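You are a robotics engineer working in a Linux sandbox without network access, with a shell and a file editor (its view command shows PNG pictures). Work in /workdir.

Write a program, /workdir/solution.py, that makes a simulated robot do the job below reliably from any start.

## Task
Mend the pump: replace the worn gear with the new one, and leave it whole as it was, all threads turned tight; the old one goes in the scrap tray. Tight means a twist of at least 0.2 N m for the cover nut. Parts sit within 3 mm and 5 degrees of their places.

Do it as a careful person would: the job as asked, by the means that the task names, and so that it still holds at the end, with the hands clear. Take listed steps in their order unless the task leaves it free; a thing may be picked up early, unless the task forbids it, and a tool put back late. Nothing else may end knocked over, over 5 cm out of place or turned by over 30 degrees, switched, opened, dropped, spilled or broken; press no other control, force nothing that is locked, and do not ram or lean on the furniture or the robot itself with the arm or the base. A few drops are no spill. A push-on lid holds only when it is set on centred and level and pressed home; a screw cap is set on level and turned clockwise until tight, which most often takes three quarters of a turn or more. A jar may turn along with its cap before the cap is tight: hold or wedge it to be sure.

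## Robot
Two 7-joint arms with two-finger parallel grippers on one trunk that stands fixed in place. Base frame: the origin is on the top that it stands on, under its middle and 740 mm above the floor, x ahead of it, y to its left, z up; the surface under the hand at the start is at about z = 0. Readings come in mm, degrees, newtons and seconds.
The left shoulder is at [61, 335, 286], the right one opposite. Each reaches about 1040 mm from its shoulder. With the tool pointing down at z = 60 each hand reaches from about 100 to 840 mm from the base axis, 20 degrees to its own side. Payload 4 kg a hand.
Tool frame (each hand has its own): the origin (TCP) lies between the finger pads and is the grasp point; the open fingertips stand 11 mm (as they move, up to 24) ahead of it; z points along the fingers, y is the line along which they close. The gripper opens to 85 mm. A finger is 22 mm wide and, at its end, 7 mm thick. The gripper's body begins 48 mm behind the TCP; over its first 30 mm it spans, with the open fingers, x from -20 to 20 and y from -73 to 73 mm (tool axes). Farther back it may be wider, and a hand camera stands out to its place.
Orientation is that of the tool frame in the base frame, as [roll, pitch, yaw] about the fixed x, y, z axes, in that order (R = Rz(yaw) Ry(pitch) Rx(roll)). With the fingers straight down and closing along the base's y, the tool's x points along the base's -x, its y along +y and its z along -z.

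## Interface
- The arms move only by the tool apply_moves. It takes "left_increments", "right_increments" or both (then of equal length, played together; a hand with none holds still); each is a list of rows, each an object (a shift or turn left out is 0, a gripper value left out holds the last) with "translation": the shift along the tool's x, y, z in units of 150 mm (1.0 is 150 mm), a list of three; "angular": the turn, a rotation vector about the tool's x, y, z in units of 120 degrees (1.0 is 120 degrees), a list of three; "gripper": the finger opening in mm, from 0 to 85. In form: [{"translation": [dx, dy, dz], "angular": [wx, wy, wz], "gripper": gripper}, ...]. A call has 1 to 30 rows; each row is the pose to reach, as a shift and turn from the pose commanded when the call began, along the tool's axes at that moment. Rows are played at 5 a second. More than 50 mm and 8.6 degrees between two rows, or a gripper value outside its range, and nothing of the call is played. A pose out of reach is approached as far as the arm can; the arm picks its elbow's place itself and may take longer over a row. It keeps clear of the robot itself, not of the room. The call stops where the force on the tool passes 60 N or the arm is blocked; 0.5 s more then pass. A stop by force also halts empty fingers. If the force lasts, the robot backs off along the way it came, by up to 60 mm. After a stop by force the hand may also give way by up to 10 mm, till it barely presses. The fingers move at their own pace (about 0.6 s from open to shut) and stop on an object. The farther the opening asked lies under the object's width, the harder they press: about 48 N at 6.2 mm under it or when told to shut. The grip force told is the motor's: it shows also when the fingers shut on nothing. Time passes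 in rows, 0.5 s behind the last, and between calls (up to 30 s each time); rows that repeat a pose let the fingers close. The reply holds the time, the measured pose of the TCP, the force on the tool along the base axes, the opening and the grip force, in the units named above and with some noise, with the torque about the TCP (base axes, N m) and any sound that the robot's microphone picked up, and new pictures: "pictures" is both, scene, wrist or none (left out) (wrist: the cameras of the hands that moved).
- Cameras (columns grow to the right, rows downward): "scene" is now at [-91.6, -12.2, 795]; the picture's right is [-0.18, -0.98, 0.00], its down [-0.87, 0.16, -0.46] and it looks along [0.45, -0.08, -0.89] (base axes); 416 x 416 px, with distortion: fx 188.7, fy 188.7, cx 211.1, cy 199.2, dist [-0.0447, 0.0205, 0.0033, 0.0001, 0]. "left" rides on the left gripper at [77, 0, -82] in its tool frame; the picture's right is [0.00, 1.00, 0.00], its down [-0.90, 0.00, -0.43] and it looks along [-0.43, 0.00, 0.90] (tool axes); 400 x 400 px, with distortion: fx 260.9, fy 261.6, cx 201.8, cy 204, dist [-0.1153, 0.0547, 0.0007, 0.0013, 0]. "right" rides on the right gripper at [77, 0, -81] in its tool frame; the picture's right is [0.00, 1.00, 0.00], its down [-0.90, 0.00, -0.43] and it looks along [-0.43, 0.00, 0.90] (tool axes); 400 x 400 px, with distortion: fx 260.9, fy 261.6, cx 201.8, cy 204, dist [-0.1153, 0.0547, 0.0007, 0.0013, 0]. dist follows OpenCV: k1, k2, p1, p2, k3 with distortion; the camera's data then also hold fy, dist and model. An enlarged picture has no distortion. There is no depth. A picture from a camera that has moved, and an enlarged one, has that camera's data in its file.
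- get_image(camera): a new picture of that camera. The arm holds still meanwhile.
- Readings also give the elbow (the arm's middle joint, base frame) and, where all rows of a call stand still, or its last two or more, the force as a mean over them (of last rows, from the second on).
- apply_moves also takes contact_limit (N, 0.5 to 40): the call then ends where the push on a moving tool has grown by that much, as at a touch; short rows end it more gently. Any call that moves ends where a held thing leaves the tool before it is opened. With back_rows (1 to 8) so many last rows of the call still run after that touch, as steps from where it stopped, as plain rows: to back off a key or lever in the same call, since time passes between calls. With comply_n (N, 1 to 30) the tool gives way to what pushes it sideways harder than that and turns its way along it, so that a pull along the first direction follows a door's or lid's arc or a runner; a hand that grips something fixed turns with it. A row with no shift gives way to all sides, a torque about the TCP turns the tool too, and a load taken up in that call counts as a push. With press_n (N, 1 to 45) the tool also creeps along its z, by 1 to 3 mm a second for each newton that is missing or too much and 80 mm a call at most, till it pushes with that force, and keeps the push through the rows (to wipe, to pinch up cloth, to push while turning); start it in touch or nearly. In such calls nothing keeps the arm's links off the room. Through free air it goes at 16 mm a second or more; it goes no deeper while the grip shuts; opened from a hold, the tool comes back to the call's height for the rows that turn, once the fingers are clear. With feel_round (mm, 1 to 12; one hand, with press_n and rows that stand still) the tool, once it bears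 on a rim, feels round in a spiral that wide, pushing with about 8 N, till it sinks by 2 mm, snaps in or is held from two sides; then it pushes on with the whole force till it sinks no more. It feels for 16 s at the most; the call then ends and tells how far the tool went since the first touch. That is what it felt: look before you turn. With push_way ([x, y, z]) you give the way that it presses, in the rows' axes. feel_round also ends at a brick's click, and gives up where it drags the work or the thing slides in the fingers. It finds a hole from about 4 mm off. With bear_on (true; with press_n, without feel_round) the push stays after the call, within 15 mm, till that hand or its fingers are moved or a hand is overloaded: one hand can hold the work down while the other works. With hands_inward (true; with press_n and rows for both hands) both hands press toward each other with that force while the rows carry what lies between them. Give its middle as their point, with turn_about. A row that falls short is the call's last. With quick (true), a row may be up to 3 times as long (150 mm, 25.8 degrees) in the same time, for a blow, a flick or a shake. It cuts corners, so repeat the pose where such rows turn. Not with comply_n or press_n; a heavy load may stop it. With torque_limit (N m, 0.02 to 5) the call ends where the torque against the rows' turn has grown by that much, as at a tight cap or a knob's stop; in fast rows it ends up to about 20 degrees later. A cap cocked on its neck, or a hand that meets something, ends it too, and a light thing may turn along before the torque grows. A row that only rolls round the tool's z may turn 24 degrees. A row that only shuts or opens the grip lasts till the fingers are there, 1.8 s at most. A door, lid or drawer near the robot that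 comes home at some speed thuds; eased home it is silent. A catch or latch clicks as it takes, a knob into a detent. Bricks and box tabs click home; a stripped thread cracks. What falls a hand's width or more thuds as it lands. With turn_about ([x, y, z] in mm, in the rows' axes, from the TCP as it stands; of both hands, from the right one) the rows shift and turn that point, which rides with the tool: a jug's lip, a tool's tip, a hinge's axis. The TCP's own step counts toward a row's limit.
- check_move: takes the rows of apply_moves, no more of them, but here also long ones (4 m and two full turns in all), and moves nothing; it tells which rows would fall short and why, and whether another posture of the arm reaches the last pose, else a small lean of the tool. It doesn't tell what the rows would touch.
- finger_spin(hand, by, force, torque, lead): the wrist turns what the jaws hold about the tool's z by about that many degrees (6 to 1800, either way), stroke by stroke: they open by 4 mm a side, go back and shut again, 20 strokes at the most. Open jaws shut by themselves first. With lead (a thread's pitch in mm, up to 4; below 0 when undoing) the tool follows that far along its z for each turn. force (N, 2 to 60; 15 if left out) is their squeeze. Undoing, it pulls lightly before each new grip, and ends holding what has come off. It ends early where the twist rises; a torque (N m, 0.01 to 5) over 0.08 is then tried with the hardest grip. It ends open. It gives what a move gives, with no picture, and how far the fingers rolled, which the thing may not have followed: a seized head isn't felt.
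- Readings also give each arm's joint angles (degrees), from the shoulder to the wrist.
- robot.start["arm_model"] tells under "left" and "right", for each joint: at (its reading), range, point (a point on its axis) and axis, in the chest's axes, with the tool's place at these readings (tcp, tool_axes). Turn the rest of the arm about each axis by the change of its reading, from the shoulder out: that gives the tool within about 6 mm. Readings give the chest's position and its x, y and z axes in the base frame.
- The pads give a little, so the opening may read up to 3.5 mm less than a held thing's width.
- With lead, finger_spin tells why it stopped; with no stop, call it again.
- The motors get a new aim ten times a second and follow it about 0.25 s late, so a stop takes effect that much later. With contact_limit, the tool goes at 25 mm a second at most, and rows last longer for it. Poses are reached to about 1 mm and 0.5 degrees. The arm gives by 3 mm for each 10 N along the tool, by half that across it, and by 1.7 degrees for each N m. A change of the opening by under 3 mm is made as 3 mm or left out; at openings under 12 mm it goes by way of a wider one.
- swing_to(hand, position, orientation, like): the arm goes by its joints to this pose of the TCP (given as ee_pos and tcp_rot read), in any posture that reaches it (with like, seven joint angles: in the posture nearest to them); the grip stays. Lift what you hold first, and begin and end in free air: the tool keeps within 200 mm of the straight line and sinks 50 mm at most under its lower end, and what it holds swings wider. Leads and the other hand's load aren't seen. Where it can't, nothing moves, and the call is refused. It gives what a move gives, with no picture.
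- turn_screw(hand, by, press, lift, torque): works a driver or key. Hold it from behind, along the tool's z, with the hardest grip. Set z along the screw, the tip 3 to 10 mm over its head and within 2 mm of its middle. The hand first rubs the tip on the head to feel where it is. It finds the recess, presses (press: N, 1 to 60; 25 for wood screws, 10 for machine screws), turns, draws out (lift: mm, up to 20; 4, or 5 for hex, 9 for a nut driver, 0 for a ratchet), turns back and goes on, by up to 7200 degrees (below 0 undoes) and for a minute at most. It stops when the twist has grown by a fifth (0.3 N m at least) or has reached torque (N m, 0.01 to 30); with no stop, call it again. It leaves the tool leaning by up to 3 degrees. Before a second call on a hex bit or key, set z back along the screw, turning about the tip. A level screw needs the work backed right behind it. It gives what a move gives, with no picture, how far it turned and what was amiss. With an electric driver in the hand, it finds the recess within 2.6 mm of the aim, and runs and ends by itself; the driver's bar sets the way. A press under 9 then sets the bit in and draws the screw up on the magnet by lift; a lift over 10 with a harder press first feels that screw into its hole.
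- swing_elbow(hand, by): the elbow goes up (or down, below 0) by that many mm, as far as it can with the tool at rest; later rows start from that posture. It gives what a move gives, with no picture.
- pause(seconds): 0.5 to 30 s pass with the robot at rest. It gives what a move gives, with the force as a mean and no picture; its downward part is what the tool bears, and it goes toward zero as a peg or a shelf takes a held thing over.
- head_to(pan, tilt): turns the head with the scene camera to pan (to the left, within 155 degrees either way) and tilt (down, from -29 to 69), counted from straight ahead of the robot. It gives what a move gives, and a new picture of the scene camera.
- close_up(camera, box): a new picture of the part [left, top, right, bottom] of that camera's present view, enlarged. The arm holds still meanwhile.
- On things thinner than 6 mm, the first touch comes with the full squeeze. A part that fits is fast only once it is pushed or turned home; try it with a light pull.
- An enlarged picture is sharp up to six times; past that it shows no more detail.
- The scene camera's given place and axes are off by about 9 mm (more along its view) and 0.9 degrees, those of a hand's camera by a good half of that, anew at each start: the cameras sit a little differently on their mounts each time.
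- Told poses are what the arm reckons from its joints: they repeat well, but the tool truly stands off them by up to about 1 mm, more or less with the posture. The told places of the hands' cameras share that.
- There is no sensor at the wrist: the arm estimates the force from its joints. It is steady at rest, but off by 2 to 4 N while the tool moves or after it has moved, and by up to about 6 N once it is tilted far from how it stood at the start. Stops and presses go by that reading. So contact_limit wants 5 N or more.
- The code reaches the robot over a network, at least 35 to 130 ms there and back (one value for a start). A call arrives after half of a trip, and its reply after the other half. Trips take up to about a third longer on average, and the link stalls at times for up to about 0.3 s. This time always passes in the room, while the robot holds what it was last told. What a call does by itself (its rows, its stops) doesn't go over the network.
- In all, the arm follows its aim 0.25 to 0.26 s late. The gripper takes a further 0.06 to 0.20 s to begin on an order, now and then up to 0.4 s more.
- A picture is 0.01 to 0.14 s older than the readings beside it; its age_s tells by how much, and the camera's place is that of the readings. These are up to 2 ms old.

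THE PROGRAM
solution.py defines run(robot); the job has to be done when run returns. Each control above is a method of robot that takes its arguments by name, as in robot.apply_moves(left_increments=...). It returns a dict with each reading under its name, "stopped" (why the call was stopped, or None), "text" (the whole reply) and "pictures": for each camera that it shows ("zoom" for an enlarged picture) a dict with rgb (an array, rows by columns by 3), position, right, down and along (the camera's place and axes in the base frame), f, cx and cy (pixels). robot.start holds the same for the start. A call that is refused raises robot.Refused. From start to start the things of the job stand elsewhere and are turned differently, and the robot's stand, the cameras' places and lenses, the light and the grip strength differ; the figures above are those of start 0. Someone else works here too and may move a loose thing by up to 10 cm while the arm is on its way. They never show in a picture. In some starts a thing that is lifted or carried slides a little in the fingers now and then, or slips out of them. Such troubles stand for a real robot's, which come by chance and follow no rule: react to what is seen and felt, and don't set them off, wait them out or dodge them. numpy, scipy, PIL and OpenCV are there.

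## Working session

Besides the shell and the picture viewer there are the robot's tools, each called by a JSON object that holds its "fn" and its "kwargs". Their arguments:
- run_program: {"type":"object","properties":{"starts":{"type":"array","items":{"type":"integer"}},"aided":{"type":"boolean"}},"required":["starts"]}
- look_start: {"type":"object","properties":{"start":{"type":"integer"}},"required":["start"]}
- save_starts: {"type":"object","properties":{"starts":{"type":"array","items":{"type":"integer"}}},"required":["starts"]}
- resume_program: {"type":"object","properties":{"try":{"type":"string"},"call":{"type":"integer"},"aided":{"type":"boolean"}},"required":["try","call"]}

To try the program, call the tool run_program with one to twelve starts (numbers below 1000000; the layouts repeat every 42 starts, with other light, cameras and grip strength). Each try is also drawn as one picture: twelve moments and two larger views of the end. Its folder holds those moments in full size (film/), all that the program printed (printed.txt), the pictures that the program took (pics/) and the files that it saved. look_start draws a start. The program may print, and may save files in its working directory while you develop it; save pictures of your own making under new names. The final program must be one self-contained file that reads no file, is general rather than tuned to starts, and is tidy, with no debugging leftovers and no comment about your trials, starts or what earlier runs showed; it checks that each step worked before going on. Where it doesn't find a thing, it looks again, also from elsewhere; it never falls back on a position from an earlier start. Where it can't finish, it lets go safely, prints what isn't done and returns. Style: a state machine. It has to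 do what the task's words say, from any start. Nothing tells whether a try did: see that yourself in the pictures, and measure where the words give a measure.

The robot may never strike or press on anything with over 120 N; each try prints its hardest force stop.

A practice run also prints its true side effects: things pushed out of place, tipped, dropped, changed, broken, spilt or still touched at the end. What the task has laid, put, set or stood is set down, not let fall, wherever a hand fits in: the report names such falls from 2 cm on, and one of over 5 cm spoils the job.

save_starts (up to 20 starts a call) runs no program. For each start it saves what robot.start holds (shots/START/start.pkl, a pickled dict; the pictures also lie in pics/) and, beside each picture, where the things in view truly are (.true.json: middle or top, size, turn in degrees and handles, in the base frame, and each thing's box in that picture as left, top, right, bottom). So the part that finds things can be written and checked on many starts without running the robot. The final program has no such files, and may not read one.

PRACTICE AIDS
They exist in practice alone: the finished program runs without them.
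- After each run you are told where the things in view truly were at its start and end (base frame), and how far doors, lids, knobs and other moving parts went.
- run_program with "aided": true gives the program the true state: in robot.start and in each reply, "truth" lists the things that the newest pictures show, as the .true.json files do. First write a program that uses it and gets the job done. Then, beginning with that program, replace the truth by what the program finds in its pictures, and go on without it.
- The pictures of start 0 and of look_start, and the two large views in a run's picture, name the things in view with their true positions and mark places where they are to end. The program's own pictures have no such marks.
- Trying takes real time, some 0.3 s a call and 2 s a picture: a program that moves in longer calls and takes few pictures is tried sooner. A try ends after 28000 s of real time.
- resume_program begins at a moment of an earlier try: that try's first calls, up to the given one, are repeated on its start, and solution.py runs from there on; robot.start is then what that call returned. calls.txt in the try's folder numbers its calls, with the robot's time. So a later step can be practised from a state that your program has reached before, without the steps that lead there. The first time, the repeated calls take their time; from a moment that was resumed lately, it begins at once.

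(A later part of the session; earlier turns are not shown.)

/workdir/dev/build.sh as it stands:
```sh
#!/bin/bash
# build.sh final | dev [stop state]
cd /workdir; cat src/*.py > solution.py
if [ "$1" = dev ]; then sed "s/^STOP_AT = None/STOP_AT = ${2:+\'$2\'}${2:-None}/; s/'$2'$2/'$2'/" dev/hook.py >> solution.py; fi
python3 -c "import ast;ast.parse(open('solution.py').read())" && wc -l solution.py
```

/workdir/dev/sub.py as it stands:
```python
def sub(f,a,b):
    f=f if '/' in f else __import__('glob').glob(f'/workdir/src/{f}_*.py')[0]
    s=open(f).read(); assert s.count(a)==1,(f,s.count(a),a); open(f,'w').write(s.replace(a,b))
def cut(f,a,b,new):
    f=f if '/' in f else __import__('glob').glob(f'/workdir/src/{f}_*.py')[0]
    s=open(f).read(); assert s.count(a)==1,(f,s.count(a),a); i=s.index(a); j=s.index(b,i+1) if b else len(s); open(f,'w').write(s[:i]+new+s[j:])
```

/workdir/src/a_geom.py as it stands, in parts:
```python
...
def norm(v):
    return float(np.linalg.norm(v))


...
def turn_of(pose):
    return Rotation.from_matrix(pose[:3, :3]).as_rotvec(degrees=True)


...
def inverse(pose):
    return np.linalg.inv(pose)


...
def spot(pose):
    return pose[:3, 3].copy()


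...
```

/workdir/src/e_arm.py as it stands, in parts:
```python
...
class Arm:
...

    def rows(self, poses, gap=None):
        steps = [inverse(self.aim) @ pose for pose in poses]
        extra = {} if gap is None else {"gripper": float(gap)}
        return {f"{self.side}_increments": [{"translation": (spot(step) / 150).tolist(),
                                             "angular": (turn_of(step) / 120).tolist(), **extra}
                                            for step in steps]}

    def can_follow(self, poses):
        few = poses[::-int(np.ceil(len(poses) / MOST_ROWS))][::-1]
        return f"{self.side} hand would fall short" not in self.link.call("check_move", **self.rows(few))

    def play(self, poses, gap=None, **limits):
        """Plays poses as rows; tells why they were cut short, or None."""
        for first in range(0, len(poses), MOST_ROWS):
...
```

{"fn": "run_program", "kwargs": {"starts": [0,1,10,26,29,41], "aided": true}}

```text
start 0: the program ran to its end; ended at 173 s after 102 calls; force stops 0; side effects: gp nut0 is still touched; picture: runs/017_start0/film.png
truly, at the start (base frame, mm): new gear middle [189.0, 233.0, 22.0], turned 177.0 degrees; pump cover middle [213.0, 90.0, 62.0], turned -90.0 degrees; cover nut middle [213.0, 136.0, 73.0], turned -90.0 degrees; cover nut middle [213.0, 44.0, 73.0], turned -90.0 degrees; scrap tray top [203.0, -250.0, 4.0], turned -90.0 degrees; leaflet middle [600.0, -36.0, 133.0], turned -96.0 degrees; gear holder middle [178.0, 420.0, 9.0], turned -90.0 degrees; scrap tray middle [203.0, -250.0, 15.0], turned -90.0 degrees
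truly, at the end (base frame, mm): new gear middle [189.0, 233.0, 22.0], turned 177.0 degrees; pump cover middle [213.0, 90.0, 62.0], turned -90.0 degrees; cover nut middle [213.0, 136.0, 117.0], turned -11.0 degrees; cover nut middle [213.0, 44.0, 73.0], turned -90.0 degrees; scrap tray top [203.0, -250.0, 4.0], turned -90.0 degrees; gear holder middle [178.0, 420.0, 9.0], turned -90.0 degrees; long roller middle [-27.0, -170.0, 23.0], turned -98.0 degrees; scrap tray middle [203.0, -250.0, 15.0], turned -90.0 degrees; leaflet middle [600.0, -36.0, 133.0], turned -96.0 degrees
CRASH
('park_nut', 0) setbacks 0

start 1: the program ran to its end; ended at 158 s after 101 calls; force stops 0; side effects: gp nut0 is still touched; picture: runs/017_start1/film.png
truly, at the start (base frame, mm): new gear middle [207.0, -137.0, 16.0], turned 61.0 degrees; pump cover middle [510.0, -87.0, 62.0], turned 0.0 degrees; cover nut middle [464.0, -87.0, 73.0], turned 0.0 degrees; cover nut middle [556.0, -87.0, 73.0], turned 0.0 degrees; scrap tray top [850.0, -97.0, 4.0], turned 0.0 degrees; gear holder middle [247.0, -208.0, 9.0], turned -34.0 degrees; leaflet middle [532.0, 300.0, 133.0], turned -3.0 degrees; long roller middle [770.0, -327.0, 23.0], turned -8.0 degrees
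truly, at the end (base frame, mm): new gear middle [207.0, -137.0, 16.0], turned 61.0 degrees; pump cover middle [510.0, -87.0, 62.0], turned 0.0 degrees; cover nut middle [464.0, -87.0, 117.0], turned 86.0 degrees; cover nut middle [556.0, -87.0, 73.0], turned 0.0 degrees; scrap tray top [850.0, -97.0, 4.0], turned 0.0 degrees; gear holder middle [247.0, -208.0, 9.0], turned -34.0 degrees; leaflet middle [532.0, 300.0, 133.0], turned -3.0 degrees; long roller middle [770.0, -327.0, 23.0], turned -8.0 degrees; scrap tray middle [850.0, -97.0, 15.0], turned 0.0 degrees
CRASH
('park_nut', 0) setbacks 0

start 10: the program ran to its end; ended at 186 s after 104 calls; force stops 0; side effects: gp nut0 is still touched; picture: runs/017_start10/film.png
truly, at the start (base frame, mm): new gear middle [82.0, 230.0, 22.0], turned -52.0 degrees; pump cover middle [213.0, -110.0, 62.0], turned -90.0 degrees; cover nut middle [213.0, -64.0, 73.0], turned -90.0 degrees; cover nut middle [213.0, -156.0, 73.0], turned -90.0 degrees; leaflet middle [587.0, 7.0, 133.0], turned -88.0 degrees; scrap tray middle [203.0, -450.0, 15.0], turned -90.0 degrees
truly, at the end (base frame, mm): new gear middle [82.0, 230.0, 22.0], turned -52.0 degrees; pump cover middle [213.0, -110.0, 62.0], turned -90.0 degrees; cover nut middle [213.0, -64.0, 118.0], turned -1.0 degrees; cover nut middle [213.0, -156.0, 73.0], turned -90.0 degrees; scrap tray top [203.0, -450.0, 4.0], turned -90.0 degrees; gear holder middle [178.0, 220.0, 9.0], turned -90.0 degrees; leaflet middle [587.0, 7.0, 133.0], turned -88.0 degrees; long roller middle [-27.0, -370.0, 23.0], turned -98.0 degrees; scrap tray middle [203.0, -450.0, 15.0], turned -90.0 degrees
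CRASH
('park_nut', 0) setbacks 0

start 26: the program ran to its end; ended at 70 s after 84 calls; force stops 0; side effects: none; picture: runs/017_start26/film.png
truly, at the start (base frame, mm): pump cover middle [213.0, -10.0, 62.0], turned -90.0 degrees; cover nut middle [213.0, 36.0, 73.0], turned -90.0 degrees; cover nut middle [213.0, -56.0, 73.0], turned -90.0 degrees; scrap tray top [203.0, -350.0, 4.0], turned -90.0 degrees; leaflet middle [477.0, 18.0, 133.0], turned -82.0 degrees; scrap tray middle [203.0, -350.0, 15.0], turned -90.0 degrees; gear holder middle [178.0, 320.0, 9.0], turned -90.0 degrees
truly, at the end (base frame, mm): new gear middle [167.0, 414.0, 22.0], turned 7.0 degrees; pump cover middle [213.0, -10.0, 62.0], turned -90.0 degrees; cover nut middle [213.0, 36.0, 73.0], turned -90.0 degrees; cover nut middle [213.0, -56.0, 73.0], turned -90.0 degrees; scrap tray top [203.0, -350.0, 4.0], turned -90.0 degrees; gear holder middle [178.0, 320.0, 9.0], turned -90.0 degrees; leaflet middle [477.0, 18.0, 133.0], turned -82.0 degrees
('undo_nut', 0) setbacks 5

start 29: the program ran to its end; ended at 99 s after 85 calls; force stops 0; side effects: none; picture: runs/017_start29/film.png
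truly, at the start (base frame, mm): new gear middle [34.0, 209.0, 22.0], turned 43.0 degrees; pump cover middle [213.0, -210.0, 62.0], turned -90.0 degrees; cover nut middle [213.0, -164.0, 73.0], turned -90.0 degrees; cover nut middle [213.0, -256.0, 73.0], turned -90.0 degrees; leaflet middle [581.0, -236.0, 133.0], turned -78.0 degrees; scrap tray middle [203.0, -550.0, 15.0], turned -90.0 degrees
truly, at the end (base frame, mm): new gear middle [34.0, 209.0, 22.0], turned 43.0 degrees; pump cover middle [213.0, -210.0, 62.0], turned -90.0 degrees; cover nut middle [213.0, -164.0, 73.0], turned -90.0 degrees; cover nut middle [213.0, -256.0, 73.0], turned -90.0 degrees; scrap tray top [203.0, -550.0, 4.0], turned -90.0 degrees; leaflet middle [581.0, -236.0, 133.0], turned -78.0 degrees
('undo_nut', 0) setbacks 5

start 41: the program ran to its end; ended at 171 s after 103 calls; force stops 0; side effects: gp nut0 is still touched; picture: runs/017_start41/film.png
truly, at the start (base frame, mm): new gear middle [203.0, 281.0, 16.0], turned 155.0 degrees; pump cover middle [263.0, 140.0, 62.0], turned -90.0 degrees; cover nut middle [263.0, 186.0, 73.0], turned -90.0 degrees; cover nut middle [263.0, 94.0, 73.0], turned -90.0 degrees; scrap tray top [253.0, -200.0, 4.0], turned -90.0 degrees; leaflet middle [575.0, 86.0, 133.0], turned -107.0 degrees; scrap tray middle [253.0, -200.0, 15.0], turned -90.0 degrees; gear holder middle [228.0, 470.0, 9.0], turned -90.0 degrees
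truly, at the end (base frame, mm): new gear middle [203.0, 281.0, 16.0], turned 155.0 degrees; pump cover middle [263.0, 140.0, 62.0], turned -90.0 degrees; cover nut middle [264.0, 186.0, 117.0], turned -13.0 degrees; cover nut middle [263.0, 94.0, 73.0], turned -90.0 degrees; scrap tray top [253.0, -200.0, 4.0], turned -90.0 degrees; gear holder middle [228.0, 470.0, 9.0], turned -90.0 degrees; leaflet middle [575.0, 86.0, 133.0], turned -107.0 degrees; long roller middle [23.0, -120.0, 23.0], turned -98.0 degrees; scrap tray middle [253.0, -200.0, 15.0], turned -90.0 degrees
CRASH
('park_nut', 0) setbacks 0
```

```bash
cd /workdir; cat runs/017_start0/log.txt; tail -n +4 runs/017_start26/log.txt; tail -n +4 runs/017_start29/log.txt; grep -h 'check cover\|free?' runs/017_start{1,10,41}/log.txt
```

```text
[   0] SURVEY 0 call None
[  12]   survey pump [213.3  95.8  -0. ] y-91.5 t0.0 leaflet [593.1 -35.   -0. ] y-97.7 t0.0 tray [ 197.1 -236.8    0. ] y0.0 t0.0 right
[  12] MEASURE_PUMP 0 call 11
[  27]   calibrate right [ 4.9 -1.1  1.4] [0.48, -0.24, -0.18] pump [212.6  90.3   0. ] y-90.0 t0.0
[  27] FIND_NEW_GEAR 0 call 25
[  44]   measure new gear [192.9 238.5  15. ] True [14, 16] 0.89 [187.9 232.4   0. ] y-3.2 t0.0 err [-1.1 -0.6 -0.5] dyaw -0.2 ttilt 0
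[  44] UNDO_NUT 0 call 39
[  53]   check cover nut [18] 0.93 [212.  136.5  59.9] y-90.0 t0.1 err [-1.1  0.5  0.4] dyaw 0.0 ttilt 0
[  56]    check_move: row 8, 9, 10, 11, 12, 13 (row 8: the arm would meet the robot's body; short by 0.0 mm and 110.0 degrees; another posture of the arm reaches the last p
[ 158]   free? False err [-1.1  0.5  0.3] dyaw -2.0 ttilt 0
[ 167]   free? True err [-1.1  0.5 -0.3] dyaw -3.0 ttilt 2
[ 173] PARK_NUT 0 call 102
[ 173] Traceback (most recent call last):
  File "solution.py", line 2019, in run
    try: j.run()
         ~~~~~^^
  File "solution.py", line 1659, in run
    state = getattr(self, state.name.lower())()
  File "solution.py", line 2013, in g
    return f(j)
  File "solution.py", line 1829, in park_nut
    bench.set_aside(self.nut, bench.worker)
    ~~~~~~~~~~~~~~~^^^^^^^^^^^^^^^^^^^^^^^^
  File "solution.py", line 1530, in set_aside
    return self.set_down(arm, self.free_spot(part, {arm, receiver}))
                              ~~~~~~~~~~~~~~^^^^^^^^^^^^^^^^^^^^^^^
  File "solution.py", line 1977, in g
    r = f(*a, **k); after(r, *a, **k); return r
  File "solution.py", line 1442, in free_spot
    _, view = self.look_at(spot(spots[0]), np.hypot(x, y) + 10)
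              ~~~~~~~~~~~~^^^^^^^^^^^^^^^^^^^^^^^^^^^^^^^^^^^^^
  File "solution.py", line 1229, in look_at
    move = self.begin([move for arm in arms for move in self.look_moves(arm, point, radius, distance, unlike)])
                                                        ~~~~~~~~~~~~~~~^^^^^^^^^^^^^^^^^^^^^^^^^^^^^^^^^^^^^^
  File "solution.py", line 1212, in look_moves
    rays = [(0, -room), (room, -0.8 * room), (-room, -0.8 * room)] + [(0, 0.0)] * (radius < 50 and not arm.held)
                                                                     ~~~~~~~~~~~^~~~~~~~~~~~~~~~~~~~~~~~~~~~~~~~
TypeError: can't multiply sequence by non-int of type 'numpy.bool'

[ 173] cpu 13 s, 19 pictures
[  25]   calibrate right [-0.4 -3.7 16.1] [-0.19, 0.01, 0.42] pump [213.6 -10.2   0. ] y-89.9 t0.0
[  25] FIND_NEW_GEAR 0 call 24
[  44]    check_move: row 21, 22, 23, 24, 25 (row 21: the arm would meet the other arm; short by 10.0 mm and 0.0 degrees; another posture of the arm reaches the last pose)
[  51]   measure new gear [162.8 404.1  15. ] True [21, 23] 0.85 [167.2 413.2   0. ] y7.1 t0.0 err [ 0.2 -0.8 -0.5] dyaw 0.1 ttilt 0
[  51] UNDO_NUT 0 call 53
[  51]    check_move: row 25, 26, 27, 28, 29, 30 (row 25: joint 6, 7 at its end (1 is at the shoulder); short by 2.0 mm and 68.0 degrees; another posture of the arm reaches
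[  51] Setback while undoing the cover nuts: the nut is out of reach.
[  61] Setback while undoing the cover nuts: the nut is out of reach.
[  64]    check_move: row 13, 14, 15, 16, 17, 18 (row 13: joint 6, 7 at its end (1 is at the shoulder); short by 2.0 mm and 76.0 degrees; another posture of the arm reaches
[  64] Setback while undoing the cover nuts: the nut is out of reach.
[  67]    check_move: row 13, 14, 15, 16, 17 (row 13: joint 6, 7 at its end (1 is at the shoulder); short by 3.0 mm and 71.0 degrees; another posture of the arm reaches the
[  67] Setback while undoing the cover nuts: the nut is out of reach.
[  70]    check_move: row 13, 14, 15, 16, 17 (row 13: joint 6, 7 at its end (1 is at the shoulder); short by 3.0 mm and 62.0 degrees; another posture of the arm reaches the
[  70] Setback while undoing the cover nuts: the nut is out of reach.
[  70] cpu 14 s, 24 pictures
[  32]   calibrate left [ 1.4 -2.2 12.7] [0.31, -0.33, 0.59] pump [ 213.2 -209.9    0. ] y-90.5 t0.0
[  32] FIND_NEW_GEAR 0 call 28
[  69]   calibrate right [ 2.7 -1.1 -4.7] [0.07, -0.14, -0.33] pump [ 213.2 -209.9    0. ] y-90.5 t0.0
[  76]   measure new gear [ 22.6 222.   15. ] True [17, 25] 0.90 [ 34.3 209.   -0. ] y7.3 t0.0 err [ 0.3 -0.  -0.5] dyaw 0.3 ttilt 0
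[  76] UNDO_NUT 0 call 56
[  88]    check_move: row 13, 14, 15, 16, 17, 18, 19, 20, 21, 22 (row 13: joint 6, 7 at its end (1 is at the shoulder); short by 6.0 mm and 64.0 degrees; another posture of
[  88] Setback while undoing the cover nuts: the nut is out of reach.
[  90]    check_move: row 13, 14, 15, 16, 17, 18, 19, 20 (row 13: joint 6, 7 at its end (1 is at the shoulder); short by 6.0 mm and 65.0 degrees; another posture of the arm
[  90] Setback while undoing the cover nuts: the nut is out of reach.
[  93]    check_move: row 13, 14, 15, 16, 17, 18 (row 13: joint 6, 7 at its end (1 is at the shoulder); short by 8.0 mm and 68.0 degrees; another posture of the arm reaches
[  93] Setback while undoing the cover nuts: the nut is out of reach.
[  96]    check_move: row 13, 14, 15, 16 (row 13: joint 6, 7 at its end (1 is at the shoulder); short by 11.0 mm and 76.0 degrees; another posture of the arm reaches the la
[  96] Setback while undoing the cover nuts: the nut is out of reach.
[  99] Setback while undoing the cover nuts: the nut is out of reach.
[  99] cpu 16 s, 26 pictures
[  44]   check cover nut [20] 0.85 [464.1 -87.6  60. ] y0.2 t0.1 err [ 0.1 -0.6  0.5] dyaw 0.2 ttilt 0
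[ 142]   free? False err [ 0.1 -0.6  0.3] dyaw 6.2 ttilt 0
[ 152]   free? True err [ 0.1 -0.6  0.7] dyaw 4.2 ttilt 0
[  66]   check cover nut [18] 0.84 [213.  -64.5  60. ] y-89.9 t0.1 err [ 0.  -0.6  0.5] dyaw 0.1 ttilt 0
[ 169]   free? False err [ 0.  -0.6  0.3] dyaw 1.1 ttilt 0
[ 179]   free? True err [ 0.  -0.6  0.7] dyaw 0.1 ttilt 1
[  55]   check cover nut [18] 0.86 [263.  185.9  59.9] y-90.5 t0.1 err [-0.  -0.   0.4] dyaw -0.5 ttilt 0
[ 157]   free? False err [-0.  -0.   0.3] dyaw -1.5 ttilt 0
[ 165]   free? True err [-0.  -0.   0.7] dyaw -2.5 ttilt 0
```

```bash
cd /workdir && ls runs/017_start29 && sed -n 1,3p runs/017_start29/calls.txt | cut -c1-600; sed -n 28,70p runs/017_start29/calls.txt | cut -c1-260; cat dev/kin.py | head -50
```

```text
calls.txt
film
film.png
log.pkl
log.txt
pics
printed.txt
solution.py
1 1.3 s apply_moves
2 2.6 s apply_moves
3 5.6 s apply_moves
28 32.4 s close_up
29 37.7 s apply_moves
30 40.2 s apply_moves
31 41.4 s head_to
32 41.5 s get_image
33 41.6 s close_up
34 42.0 s check_move
35 46.4 s apply_moves
36 46.5 s get_image
37 46.6 s close_up
38 51.1 s apply_moves
39 51.2 s check_move
40 56.4 s apply_moves
41 56.6 s check_move
42 59.8 s apply_moves
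43 59.9 s get_image
44 60.1 s close_up
45 61.1 s check_move
46 65.1 s apply_moves
47 65.2 s get_image
48 65.3 s close_up
49 66.2 s check_move
50 69.4 s apply_moves
51 69.5 s get_image
52 69.7 s close_up
53 70.8 s check_move
54 76.2 s apply_moves
55 76.3 s get_image
56 76.5 s close_up
57 87.8 s apply_moves
58 87.9 s check_move
59 88.1 s check_move
60 88.2 s check_move
61 88.3 s check_move
62 89.4 s pause
63 90.5 s pause
64 90.7 s check_move
65 90.8 s check_move
66 90.9 s check_move
67 91.1 s check_move
68 92.2 s pause
69 93.3 s pause
70 93.5 s check_move
import numpy as np
from scipy.spatial.transform import Rotation as Rot

FLIP = np.diag([1.0, -1.0, -1.0])
UP = np.array([0.0, 0.0, 1.0])

def rotvec(v):
    v = np.radians(np.asarray(v, float)); a = np.linalg.norm(v)
    if a < 1e-12: return np.eye(3)
    k = v / a; K = np.array([[0, -k[2], k[1]], [k[2], 0, -k[0]], [-k[1], k[0], 0]])
    return np.eye(3) + np.sin(a) * K + (1 - np.cos(a)) * K @ K
def as_rotvec(R): return Rot.from_matrix(R).as_rotvec(degrees=True)
def rot_z(a): return rotvec([0, 0, a])
def wrap(a, period=360.0): return (a + period / 2) % period - period / 2
def tool_axes(heading, pitch=0.0):
    """Fingers down, camera toward heading; pitch>0 swings the fingers toward the camera's side (camera rises)."""
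    return rot_z(heading) @ FLIP @ rotvec([0, pitch, 0])
def split(R):
    z = R[:, 2]; ax = np.cross(-UP, z); s = np.linalg.norm(ax)
    lean = ax / s * np.degrees(np.arctan2(s, -z[2])) if s > 1e-9 else np.zeros(3)
    x = rotvec(-lean) @ R[:, 0]
    return lean, np.degrees(np.arctan2(x[1], x[0]))

class Chain:
    def __init__(s, m, chest):
        s.at = np.array(m['at']); s.range = np.array(m['range'])
        s.point = np.array(m['point']) + chest; s.axis = np.array(m['axis']); s.axis /= np.linalg.norm(s.axis, axis=1)[:, None]
        s.tcp = np.array(m['tcp']) + chest; s.R = Rot.from_matrix(np.array(m['tool_axes']).T).as_matrix()
    def fk(s, q):
        R = np.eye(3); t = np.zeros(3); P = []; A = []
        for i in range(7):
            P.append(R @ s.point[i] + t); A.append(R @ s.axis[i])
            Q = rotvec(s.axis[i] * (q[i] - s.at[i]))
            t = t + R @ (s.point[i] - Q @ s.point[i]); R = R @ Q
        return R @ s.tcp + t, R @ s.R, np.array(P), np.array(A)
    def ik(s, p, R, q, iters=30, pull=0.0):
        q = np.array(q, float)
        for _ in range(iters):
            p0, R0, P, A = s.fk(q)
            e = np.r_[(p - p0) / 300, np.radians(as_rotvec(R @ R0.T))]
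            J = np.vstack([np.cross(A, p0 - P).T / 300, A.T])
            Ji = J.T @ np.linalg.inv(J @ J.T + 1e-4 * np.eye(6))
            d = np.degrees(Ji @ e)
            if pull:
                g = np.zeros(7); g[2] = -q[2]
                d += pull * (g - Ji @ J @ g)
            q += d * min(1, 20 / max(np.abs(d).max(), 1e-9))
            if np.abs(d).max() < 0.02: break
        p0, R0, _, _ = s.fk(q)
        return q, np.linalg.norm(p - p0) + 5 * np.linalg.norm(as_rotvec(R @ R0.T))
```

View /workdir/runs/017_start29/film.png

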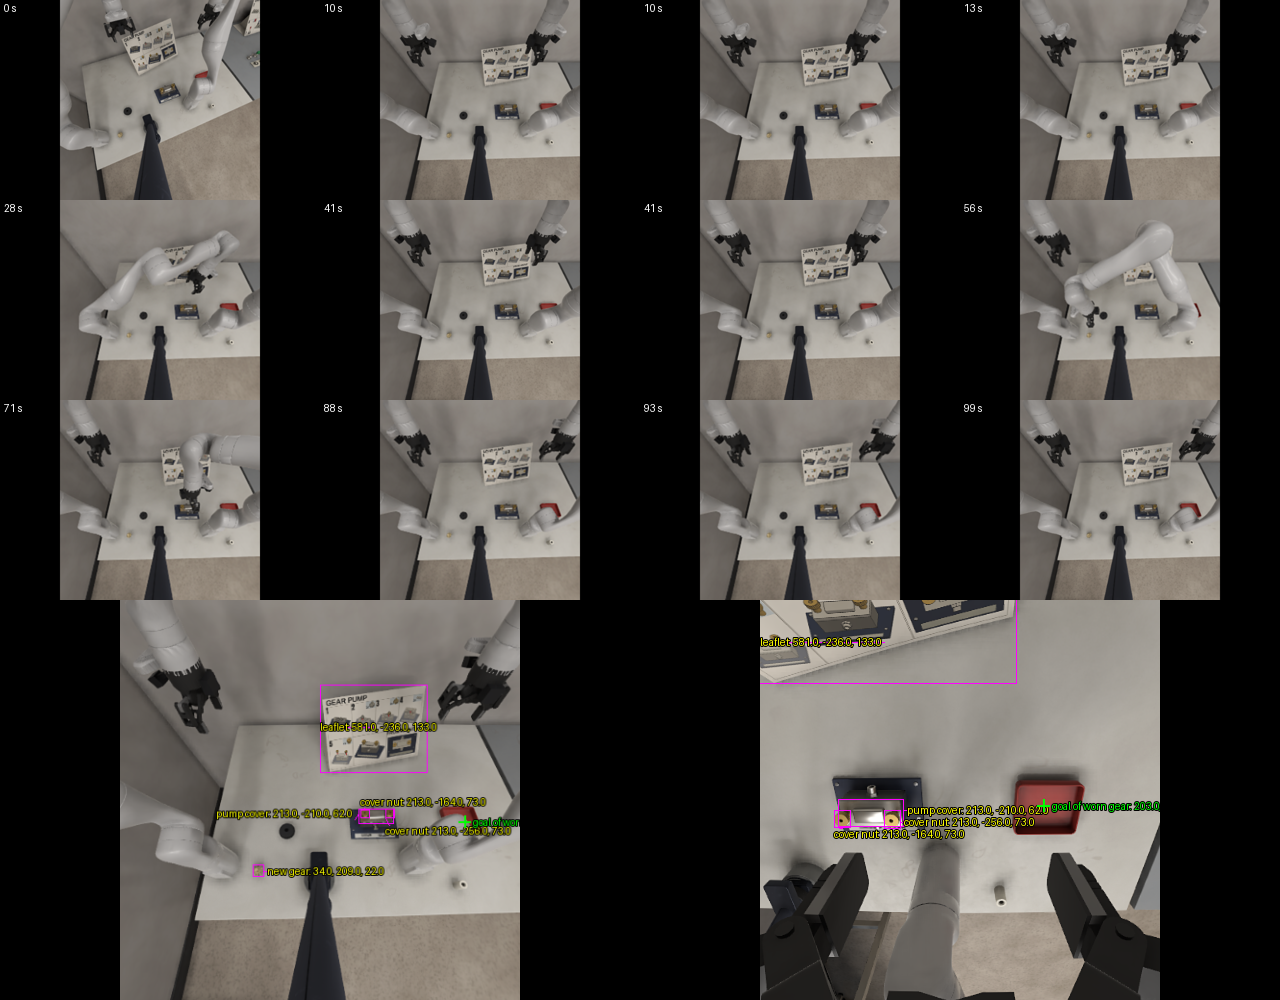

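```bash
cd /workdir && python3 - <<'EOF'
exec(open('dev/sub.py').read())
cut('e','    def rows(self, poses','    def can_follow','''    def rows(self, poses, gap=None):
        rows, last = [], np.zeros(3)
        for pose in poses:
            step = inverse(self.aim) @ pose
            short = turn_of(step)
            long = short * (1 - 360 / max(norm(short), 1e-9))
            last = min((short, long), key=lambda way: norm(way - last))
            rows.append({"translation": (spot(step) / 150).tolist(), "angular": (last / 120).tolist()})
            if gap is not None:
                rows[-1]["gripper"] = float(gap)
        return {f"{self.side}_increments": rows}

''')
sub('g','''        rays = [(0, -room), (room, -0.8 * room), (-room, -0.8 * room)] + [(0, 0.0)] * (radius < 50 and not arm.held)
''','''        rays = [(0, -room), (room, -0.8 * room), (-room, -0.8 * room)]
        if radius < 50 and not arm.held:
            rays.append((0, 0))
''')
EOF
dev/build.sh dev
```

```text
2031 solution.py
```

{"fn": "run_program", "kwargs": {"starts": [0,1,10,26,29,41], "aided": true}}

```text
start 0: the program ran to its end; ended at 670 s after 406 calls; force stops 0; side effects: none; picture: runs/018_start0/film.png
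truly, at the start (base frame, mm): new gear middle [189.0, 233.0, 22.0], turned 177.0 degrees; pump cover middle [213.0, 90.0, 62.0], turned -90.0 degrees; cover nut middle [213.0, 136.0, 73.0], turned -90.0 degrees; cover nut middle [213.0, 44.0, 73.0], turned -90.0 degrees; scrap tray top [203.0, -250.0, 4.0], turned -90.0 degrees; leaflet middle [600.0, -36.0, 133.0], turned -96.0 degrees; gear holder middle [178.0, 420.0, 9.0], turned -90.0 degrees; scrap tray middle [203.0, -250.0, 15.0], turned -90.0 degrees
truly, at the end (base frame, mm): pump cover middle [213.0, 91.0, 62.0], turned -90.0 degrees; cover nut middle [213.0, 136.0, 73.0], turned 62.0 degrees; cover nut middle [213.0, 44.0, 73.0], turned 32.0 degrees; worn gear middle [211.0, -244.0, 23.0], turned -93.0 degrees; scrap tray top [203.0, -250.0, 4.0], turned -90.0 degrees; scrap tray middle [203.0, -250.0, 15.0], turned -90.0 degrees; gear holder middle [178.0, 420.0, 9.0], turned -90.0 degrees; long roller middle [-27.0, -170.0, 23.0], turned -98.0 degrees; leaflet middle [600.0, -36.0, 133.0], turned -96.0 degrees
The pump is mended.
('inspect', 0) setbacks 1

start 1: the program ran to its end; ended at 786 s after 483 calls; force stops 0; side effects: none; picture: runs/018_start1/film.png
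truly, at the start (base frame, mm): new gear middle [207.0, -137.0, 16.0], turned 61.0 degrees; pump cover middle [510.0, -87.0, 62.0], turned 0.0 degrees; cover nut middle [464.0, -87.0, 73.0], turned 0.0 degrees; cover nut middle [556.0, -87.0, 73.0], turned 0.0 degrees; scrap tray top [850.0, -97.0, 4.0], turned 0.0 degrees; gear holder middle [247.0, -208.0, 9.0], turned -34.0 degrees; leaflet middle [532.0, 300.0, 133.0], turned -3.0 degrees; long roller middle [770.0, -327.0, 23.0], turned -8.0 degrees
truly, at the end (base frame, mm): pump cover middle [511.0, -87.0, 62.0], turned 0.0 degrees; cover nut middle [464.0, -87.0, 73.0], turned 157.0 degrees; cover nut middle [556.0, -87.0, 73.0], turned 150.0 degrees; worn gear middle [844.0, -92.0, 23.0], turned 15.0 degrees; scrap tray top [851.0, -97.0, 4.0], turned 0.0 degrees; leaflet middle [532.0, 300.0, 133.0], turned -3.0 degrees; gear holder middle [247.0, -208.0, 9.0], turned -34.0 degrees; long roller middle [770.0, -327.0, 23.0], turned -8.0 degrees
The pump is mended.
('inspect', 0) setbacks 3

start 10: the program ran to its end; ended at 1039 s after 693 calls; force stops 0; side effects: none; picture: runs/018_start10/film.png
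truly, at the start (base frame, mm): new gear middle [82.0, 230.0, 22.0], turned -52.0 degrees; pump cover middle [213.0, -110.0, 62.0], turned -90.0 degrees; cover nut middle [213.0, -64.0, 73.0], turned -90.0 degrees; cover nut middle [213.0, -156.0, 73.0], turned -90.0 degrees; leaflet middle [587.0, 7.0, 133.0], turned -88.0 degrees; scrap tray middle [203.0, -450.0, 15.0], turned -90.0 degrees
truly, at the end (base frame, mm): pump cover middle [213.0, -111.0, 62.0], turned -90.0 degrees; cover nut middle [213.0, -64.0, 73.0], turned 41.0 degrees; cover nut middle [213.0, -156.0, 73.0], turned -73.0 degrees; worn gear middle [192.0, -461.0, 23.0], turned -59.0 degrees; scrap tray top [196.0, -462.0, 4.0], turned -90.0 degrees; gear holder middle [178.0, 220.0, 9.0], turned -90.0 degrees; leaflet middle [587.0, 7.0, 133.0], turned -88.0 degrees; scrap tray middle [196.0, -462.0, 15.0], turned -90.0 degrees
The pump is mended.
('inspect', 0) setbacks 0

start 26: the program ran to its end; ended at 703 s after 449 calls; force stops 0; side effects: none; picture: runs/018_start26/film.png
truly, at the start (base frame, mm): pump cover middle [213.0, -10.0, 62.0], turned -90.0 degrees; cover nut middle [213.0, 36.0, 73.0], turned -90.0 degrees; cover nut middle [213.0, -56.0, 73.0], turned -90.0 degrees; scrap tray top [203.0, -350.0, 4.0], turned -90.0 degrees; leaflet middle [477.0, 18.0, 133.0], turned -82.0 degrees; scrap tray middle [203.0, -350.0, 15.0], turned -90.0 degrees; gear holder middle [178.0, 320.0, 9.0], turned -90.0 degrees
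truly, at the end (base frame, mm): pump cover middle [213.0, -10.0, 62.0], turned -90.0 degrees; cover nut middle [213.0, 36.0, 73.0], turned 55.0 degrees; cover nut middle [213.0, -56.0, 73.0], turned 20.0 degrees; worn gear middle [212.0, -343.0, 23.0], turned -137.0 degrees; scrap tray top [203.0, -350.0, 4.0], turned -90.0 degrees; leaflet middle [477.0, 18.0, 133.0], turned -82.0 degrees; scrap tray middle [203.0, -350.0, 15.0], turned -90.0 degrees; long roller middle [-27.0, -270.0, 23.0], turned -98.0 degrees
The pump is mended.
('inspect', 0) setbacks 0

start 29: the program ran to its end; ended at 914 s after 532 calls; force stops 0; side effects: none; picture: runs/018_start29/film.png
truly, at the start (base frame, mm): new gear middle [34.0, 209.0, 22.0], turned 43.0 degrees; pump cover middle [213.0, -210.0, 62.0], turned -90.0 degrees; cover nut middle [213.0, -164.0, 73.0], turned -90.0 degrees; cover nut middle [213.0, -256.0, 73.0], turned -90.0 degrees; leaflet middle [581.0, -236.0, 133.0], turned -78.0 degrees; scrap tray middle [203.0, -550.0, 15.0], turned -90.0 degrees
truly, at the end (base frame, mm): pump cover middle [213.0, -211.0, 62.0], turned -90.0 degrees; cover nut middle [213.0, -164.0, 73.0], turned 63.0 degrees; cover nut middle [213.0, -256.0, 73.0], turned -16.0 degrees; worn gear middle [202.0, -548.0, 23.0], turned -102.0 degrees; scrap tray top [203.0, -552.0, 4.0], turned -90.0 degrees; leaflet middle [581.0, -236.0, 133.0], turned -78.0 degrees; scrap tray middle [203.0, -552.0, 15.0], turned -90.0 degrees; gear holder middle [178.0, 120.0, 9.0], turned -90.0 degrees
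The pump is mended.
('inspect', 0) setbacks 1

start 41: the program ran to its end; ended at 439 s after 327 calls; force stops 0; side effects: none; picture: runs/018_start41/film.png
truly, at the start (base frame, mm): new gear middle [203.0, 281.0, 16.0], turned 155.0 degrees; pump cover middle [263.0, 140.0, 62.0], turned -90.0 degrees; cover nut middle [263.0, 186.0, 73.0], turned -90.0 degrees; cover nut middle [263.0, 94.0, 73.0], turned -90.0 degrees; scrap tray top [253.0, -200.0, 4.0], turned -90.0 degrees; leaflet middle [575.0, 86.0, 133.0], turned -107.0 degrees; scrap tray middle [253.0, -200.0, 15.0], turned -90.0 degrees; gear holder middle [228.0, 470.0, 9.0], turned -90.0 degrees
truly, at the end (base frame, mm): drive gear middle [263.0, 155.0, 47.0], turned -90.0 degrees; new gear middle [203.0, 281.0, 16.0], turned 155.0 degrees; pump cover middle [129.0, 140.0, 11.0], turned -90.0 degrees; cover nut middle [368.0, 95.0, 14.0], turned 77.0 degrees; cover nut middle [385.0, 170.0, 14.0], turned 88.0 degrees; worn gear middle [250.0, -201.0, 26.0], turned -98.0 degrees; scrap tray top [253.0, -200.0, 4.0], turned -90.0 degrees; scrap tray middle [253.0, -200.0, 15.0], turned -90.0 degrees; long roller middle [23.0, -120.0, 23.0], turned -98.0 degrees; gear holder middle [228.0, 470.0, 9.0], turned -90.0 degrees; leaflet middle [575.0, 86.0, 133.0], turned -107.0 degrees
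('scrap_worn_gear', 0) setbacks 5
```

```bash
cd /workdir; cut -c1-250 runs/018_start0/log.txt
```

```text
[   0] SURVEY 0 call None
[  12]   survey pump [213.6  95.4  -0. ] y-90.9 t0.0 leaflet [593.2 -34.8  -0. ] y-97.7 t0.0 tray [ 197.2 -236.9    0. ] y0.0 t0.0 right
[  12] MEASURE_PUMP 0 call 11
[  27]   calibrate right [ 5.4 -1.   1.8] [0.52, -0.37, -0.03] pump [212.1  90.2   0. ] y-90.1 t0.0
[  27] FIND_NEW_GEAR 0 call 25
[  43]   measure new gear [193.1 238.5  15. ] True [14, 16] 0.88 [187.8 232.   -0. ] y-3.4 t0.0 err [-1.2 -1.  -0.5] dyaw -0.4 ttilt 0
[  43] UNDO_NUT 0 call 39
[  52]   check cover nut [18] 0.90 [211.8 136.7  59.9] y-90.2 t0.1 err [-1.2  0.7  0.4] dyaw -0.2 ttilt 0
[ 132]   free? False err [-1.2  0.7  0.3] dyaw -5.2 ttilt 0
[ 146]   free? True err [-1.2  0.7  1.1] dyaw -6.2 ttilt 1
[ 151] PARK_NUT 0 call 81
[ 154]   spot cover nut [317.6 105.1] view 19
[ 161]   lowered lean 0 short 8.3
[ 161]   check cover nut [21] 0.86 [317.8 106.5  -0.1] y-150.2 t0.1 err [-0.2  0.5 -0.6] dyaw 6.8 ttilt 0
[ 161] UNDO_NUT 1 call 92
[ 169]   check cover nut [23] 0.85 [211.9  43.9  60. ] y-90.2 t0.1 err [-1.1 -0.1  0.5] dyaw -0.2 ttilt 0
[ 247]   free? False err [-1.1 -0.1  0.3] dyaw -1.2 ttilt 0
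[ 260]   free? True err [-1.1 -0.1  1.1] dyaw -1.2 ttilt 0
[ 266] PARK_NUT 1 call 135
[ 269]   spot cover nut [317.9  44.4] view 24
[ 275]   lowered lean 0 short 8.1
[ 275]   check cover nut [26] 0.92 [317.6  44.8  -0.1] y-150.2 t0.1 err [-0.4 -0.2 -0.6] dyaw -1.2 ttilt 0
[ 275] PARK_COVER 0 call 146
[ 278]   spot cover [ 78.2 135.3] view 27
[ 281]   check cover [29] 0.92 [213.1  89.5  50.9] y-90.1 t0.6 err [ 0.1 -0.6 -0.1] dyaw -0.1 ttilt 0
[ 288]     apply_moves ['contact_limit'] ['stopped in row 6 (right hand): the held thing left the tool; the commanded pose is now the measured one']
[ 288] Setback while taking the cover off: the cover left the fingers.
[ 300]   measure cover [212.6  90.   60. ] True [32, 34] 0.76 [213.1  89.2  51.1] y89.8 t0.8 err [-0.7 -0.8  0.1] dyaw -0.2 ttilt 0
[ 304]   spot cover [ 77.7 135.4] view 35
[ 306]   check cover [37] 0.91 [213.2  89.4  51. ] y89.9 t0.7 err [-0.6 -0.7  0. ] dyaw -0.1 ttilt 0
[ 314]   take cover ('right', 'lean 1 gap 28.1') 2
[ 320]   lowered lean 1 short 8.7
[ 320]   check cover [39] 0.82 [ 77.7 135.2   0.1] y89.8 t0.2 err [-0.2 -0.8  0.1] dyaw -0.2 ttilt 0
[ 320] LOOK_INSIDE 0 call 192
[ 322] SCRAP_WORN_GEAR 0 call 196
[ 330]   measure scrap tray [ 207.8 -248.4   15. ] False [44, 46] 0.54 [ 197.2 -236.9    0. ] y0.0 t0.0 err [-5.8 13.1  0. ] dyaw -90.0 ttilt 0
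[ 340]   measure scrap tray [ 197.2 -236.9   15. ] True [51, 53] 0.61 [ 201.6 -249.1   -0. ] y89.9 t0.0 err [-1.4  0.9 -0. ] dyaw -0.1 ttilt 0
[ 345]   check worn gear [55] 0.91 [213.6  73.6  25.5] y-60.1 t0.1 err [ 0.6 -0.4  0. ] dyaw 11.9 ttilt 0
[ 353]   take worn gear ('right', 'lean 0 gap 12.1') 9
[ 356]   check scrap tray [57] 0.73 [ 202.2 -248.8   -0.1] y89.8 t0.9 err [-1.   1.3 -0.1] dyaw -0.2 ttilt 0
[ 361]   lowered lean 16 short 7.8
[ 363]   check scrap tray [60] 0.93 [ 203.2 -250.6   -0.2] y89.9 t1.0 err [-0.  -0.6 -0.2] dyaw -0.1 ttilt 0
[ 363] FIT_NEW_GEAR 0 call 244
[ 367]   check drive gear [63] 0.93 [213.1 105.4  25.5] y-90.1 t0.1 err [ 0.1  0.4 -0. ] dyaw -0.1 ttilt 0
[ 371]   check new gear [65] 0.92 [188.1 232.5   0. ] y-3.4 t0.1 err [-0.9 -0.5 -0.5] dyaw -0.4 ttilt 0
[ 377]   take new gear ('right', 'lean 0 gap 12.1') 10
[ 380]   hold new gear [67] 0.84 [ 0.3  0.4 50.3] tilt 1.3 err [ 0.2 -0.8  0.4] dyaw 0.0 ttilt 1
[ 384]   push_home True [ 0.4 -0.1  0. ] err [-0.  -1.1  0. ] dyaw -0.3 ttilt 1
[ 386]   check new gear [69] 0.79 [212.9  73.6  25.5] y-84.1 t0.1 err [-0.1 -1.4 -0. ] dyaw -12.1 ttilt 0
[ 386] FIT_COVER 0 call 268
[ 388]   check cover [71] 0.81 [ 77.7 135.7  -0. ] y89.8 t0.5 err [-0.2 -0.4 -0. ] dyaw -0.2 ttilt 0
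[ 393]   take cover ('right', 'lean 0 gap 28.1') 2
[ 395]   hold cover [73] 0.82 [ 0.1  0.6 33.5] tilt 0.3 err [ 0.  -0.7 -0.4] dyaw -0.0 ttilt 0
[ 398]   push_home True [ 0.9 -0.4 -0.5] err [-0.3 -0.6 -0.6] dyaw -0.0 ttilt 0
[ 401]   check cover [75] 0.91 [213.1  90.   51. ] y89.9 t0.5 err [ 0.1 -1.1 -0. ] dyaw -0.1 ttilt 0
[ 401] START_NUT 0 call 286
[ 403]   check cover nut [77] 0.89 [317.1 105.9  -0.1] y-150.2 t0.2 err [-0.9 -0.  -0.6] dyaw 6.8 ttilt 0
[ 408]   take cover nut ('right', 'lean 0 gap 26.5') 24
[ 410]   hold cover nut [79] 0.95 [-0.6  0.1 30.1] tilt 1.4 err [-0.3 -1.9 -1.1] dyaw 6.6 ttilt 0
[ 413]   push_home True [ 0.1 -0.5 -1.1] err [-0.5 -1.1 -0.6] dyaw 4.0 ttilt 0
[ 415]   check cover nut [81] 0.83 [212.5 135.   65.9] y-135.2 t0.0 err [-0.5 -1.   0.4] dyaw 3.8 ttilt 0
[ 415] TIGHTEN_NUT 0 call 304
[ 419]   check cover nut [83] 0.92 [212.8 135.9  65.9] y-135.1 t0.0 err [-0.2 -0.1  0.4] dyaw 3.9 ttilt 0
[ 506]     apply_moves ['torque_limit'] ['stopped in row 5 (right hand): the torque grew by the amount asked; the commanded pose is now the measured one']
[ 518]     finger_spin ['hand', 'by', 'force', 'torque', 'lead'] ['fingers rolled: 1.0', 'strokes: 2', 'stopped: the twist at the wrist rose to the torque asked for']
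[ 529]     finger_spin ['hand', 'by', 'force', 'torque', 'lead'] ['fingers rolled: 1.0', 'strokes: 2', 'stopped: the twist at the wrist rose to the torque asked for']
[ 532]   check cover nut [85] 0.87 [212.7 135.8  60. ] y-90.1 t0.1 err [-0.3 -0.2  0.5] dyaw -2.1 ttilt 0
[ 532] START_NUT 1 call 343
[ 534]   check cover nut [87] 0.91 [317.7  44.5  -0.2] y-150.2 t0.2 err [-0.3 -0.4 -0.7] dyaw -1.2 ttilt 0
[ 539]   take cover nut ('right', 'lean 0 gap 25.0') 24
[ 541]   hold cover nut [89] 0.95 [-0.3  0.1 30.7] tilt 1.1 err [-0.2 -1.7 -0.4] dyaw 5.9 ttilt 0
[ 544]   push_home True [ 0.2 -1.3 -1.2] err [-0.5 -1.5 -0.7] dyaw 5.9 ttilt 0
[ 546]   check cover nut [91] 0.85 [212.5  43.9  65.9] y179.8 t0.0 err [-0.5 -0.1  0.4] dyaw 5.8 ttilt 0
[ 546] TIGHTEN_NUT 1 call 361
[ 551]   check cover nut [93] 0.87 [212.7  44.4  65.9] y179.8 t0.1 err [-0.3  0.4  0.4] dyaw 5.8 ttilt 0
[ 638]     apply_moves ['torque_limit'] ['stopped in row 3 (right hand): the torque grew by the amount asked; the commanded pose is now the measured one']
[ 653]     finger_spin ['hand', 'by', 'force', 'torque', 'lead'] ['fingers rolled: 55.0', 'strokes: 2', 'stopped: the twist at the wrist rose to the torque asked for']
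[ 664]     finger_spin ['hand', 'by', 'force', 'torque', 'lead'] ['fingers rolled: 1.0', 'strokes: 2', 'stopped: the twist at the wrist rose to the torque asked for']
[ 666]   check cover nut [95] 0.79 [212.5  43.7  59.9] y-90.2 t0.1 err [-0.5 -0.3  0.4] dyaw -2.2 ttilt 0
[ 666] INSPECT 0 call 400
[ 668]   check cover [98] 0.85 [212.9  90.4  51.1] y90.0 t0.5 err [-0.  -0.7  0.1] dyaw -0.0 ttilt 0
[ 670] The pump is mended.
[ 670] cpu 28 s, 99 pictures
```

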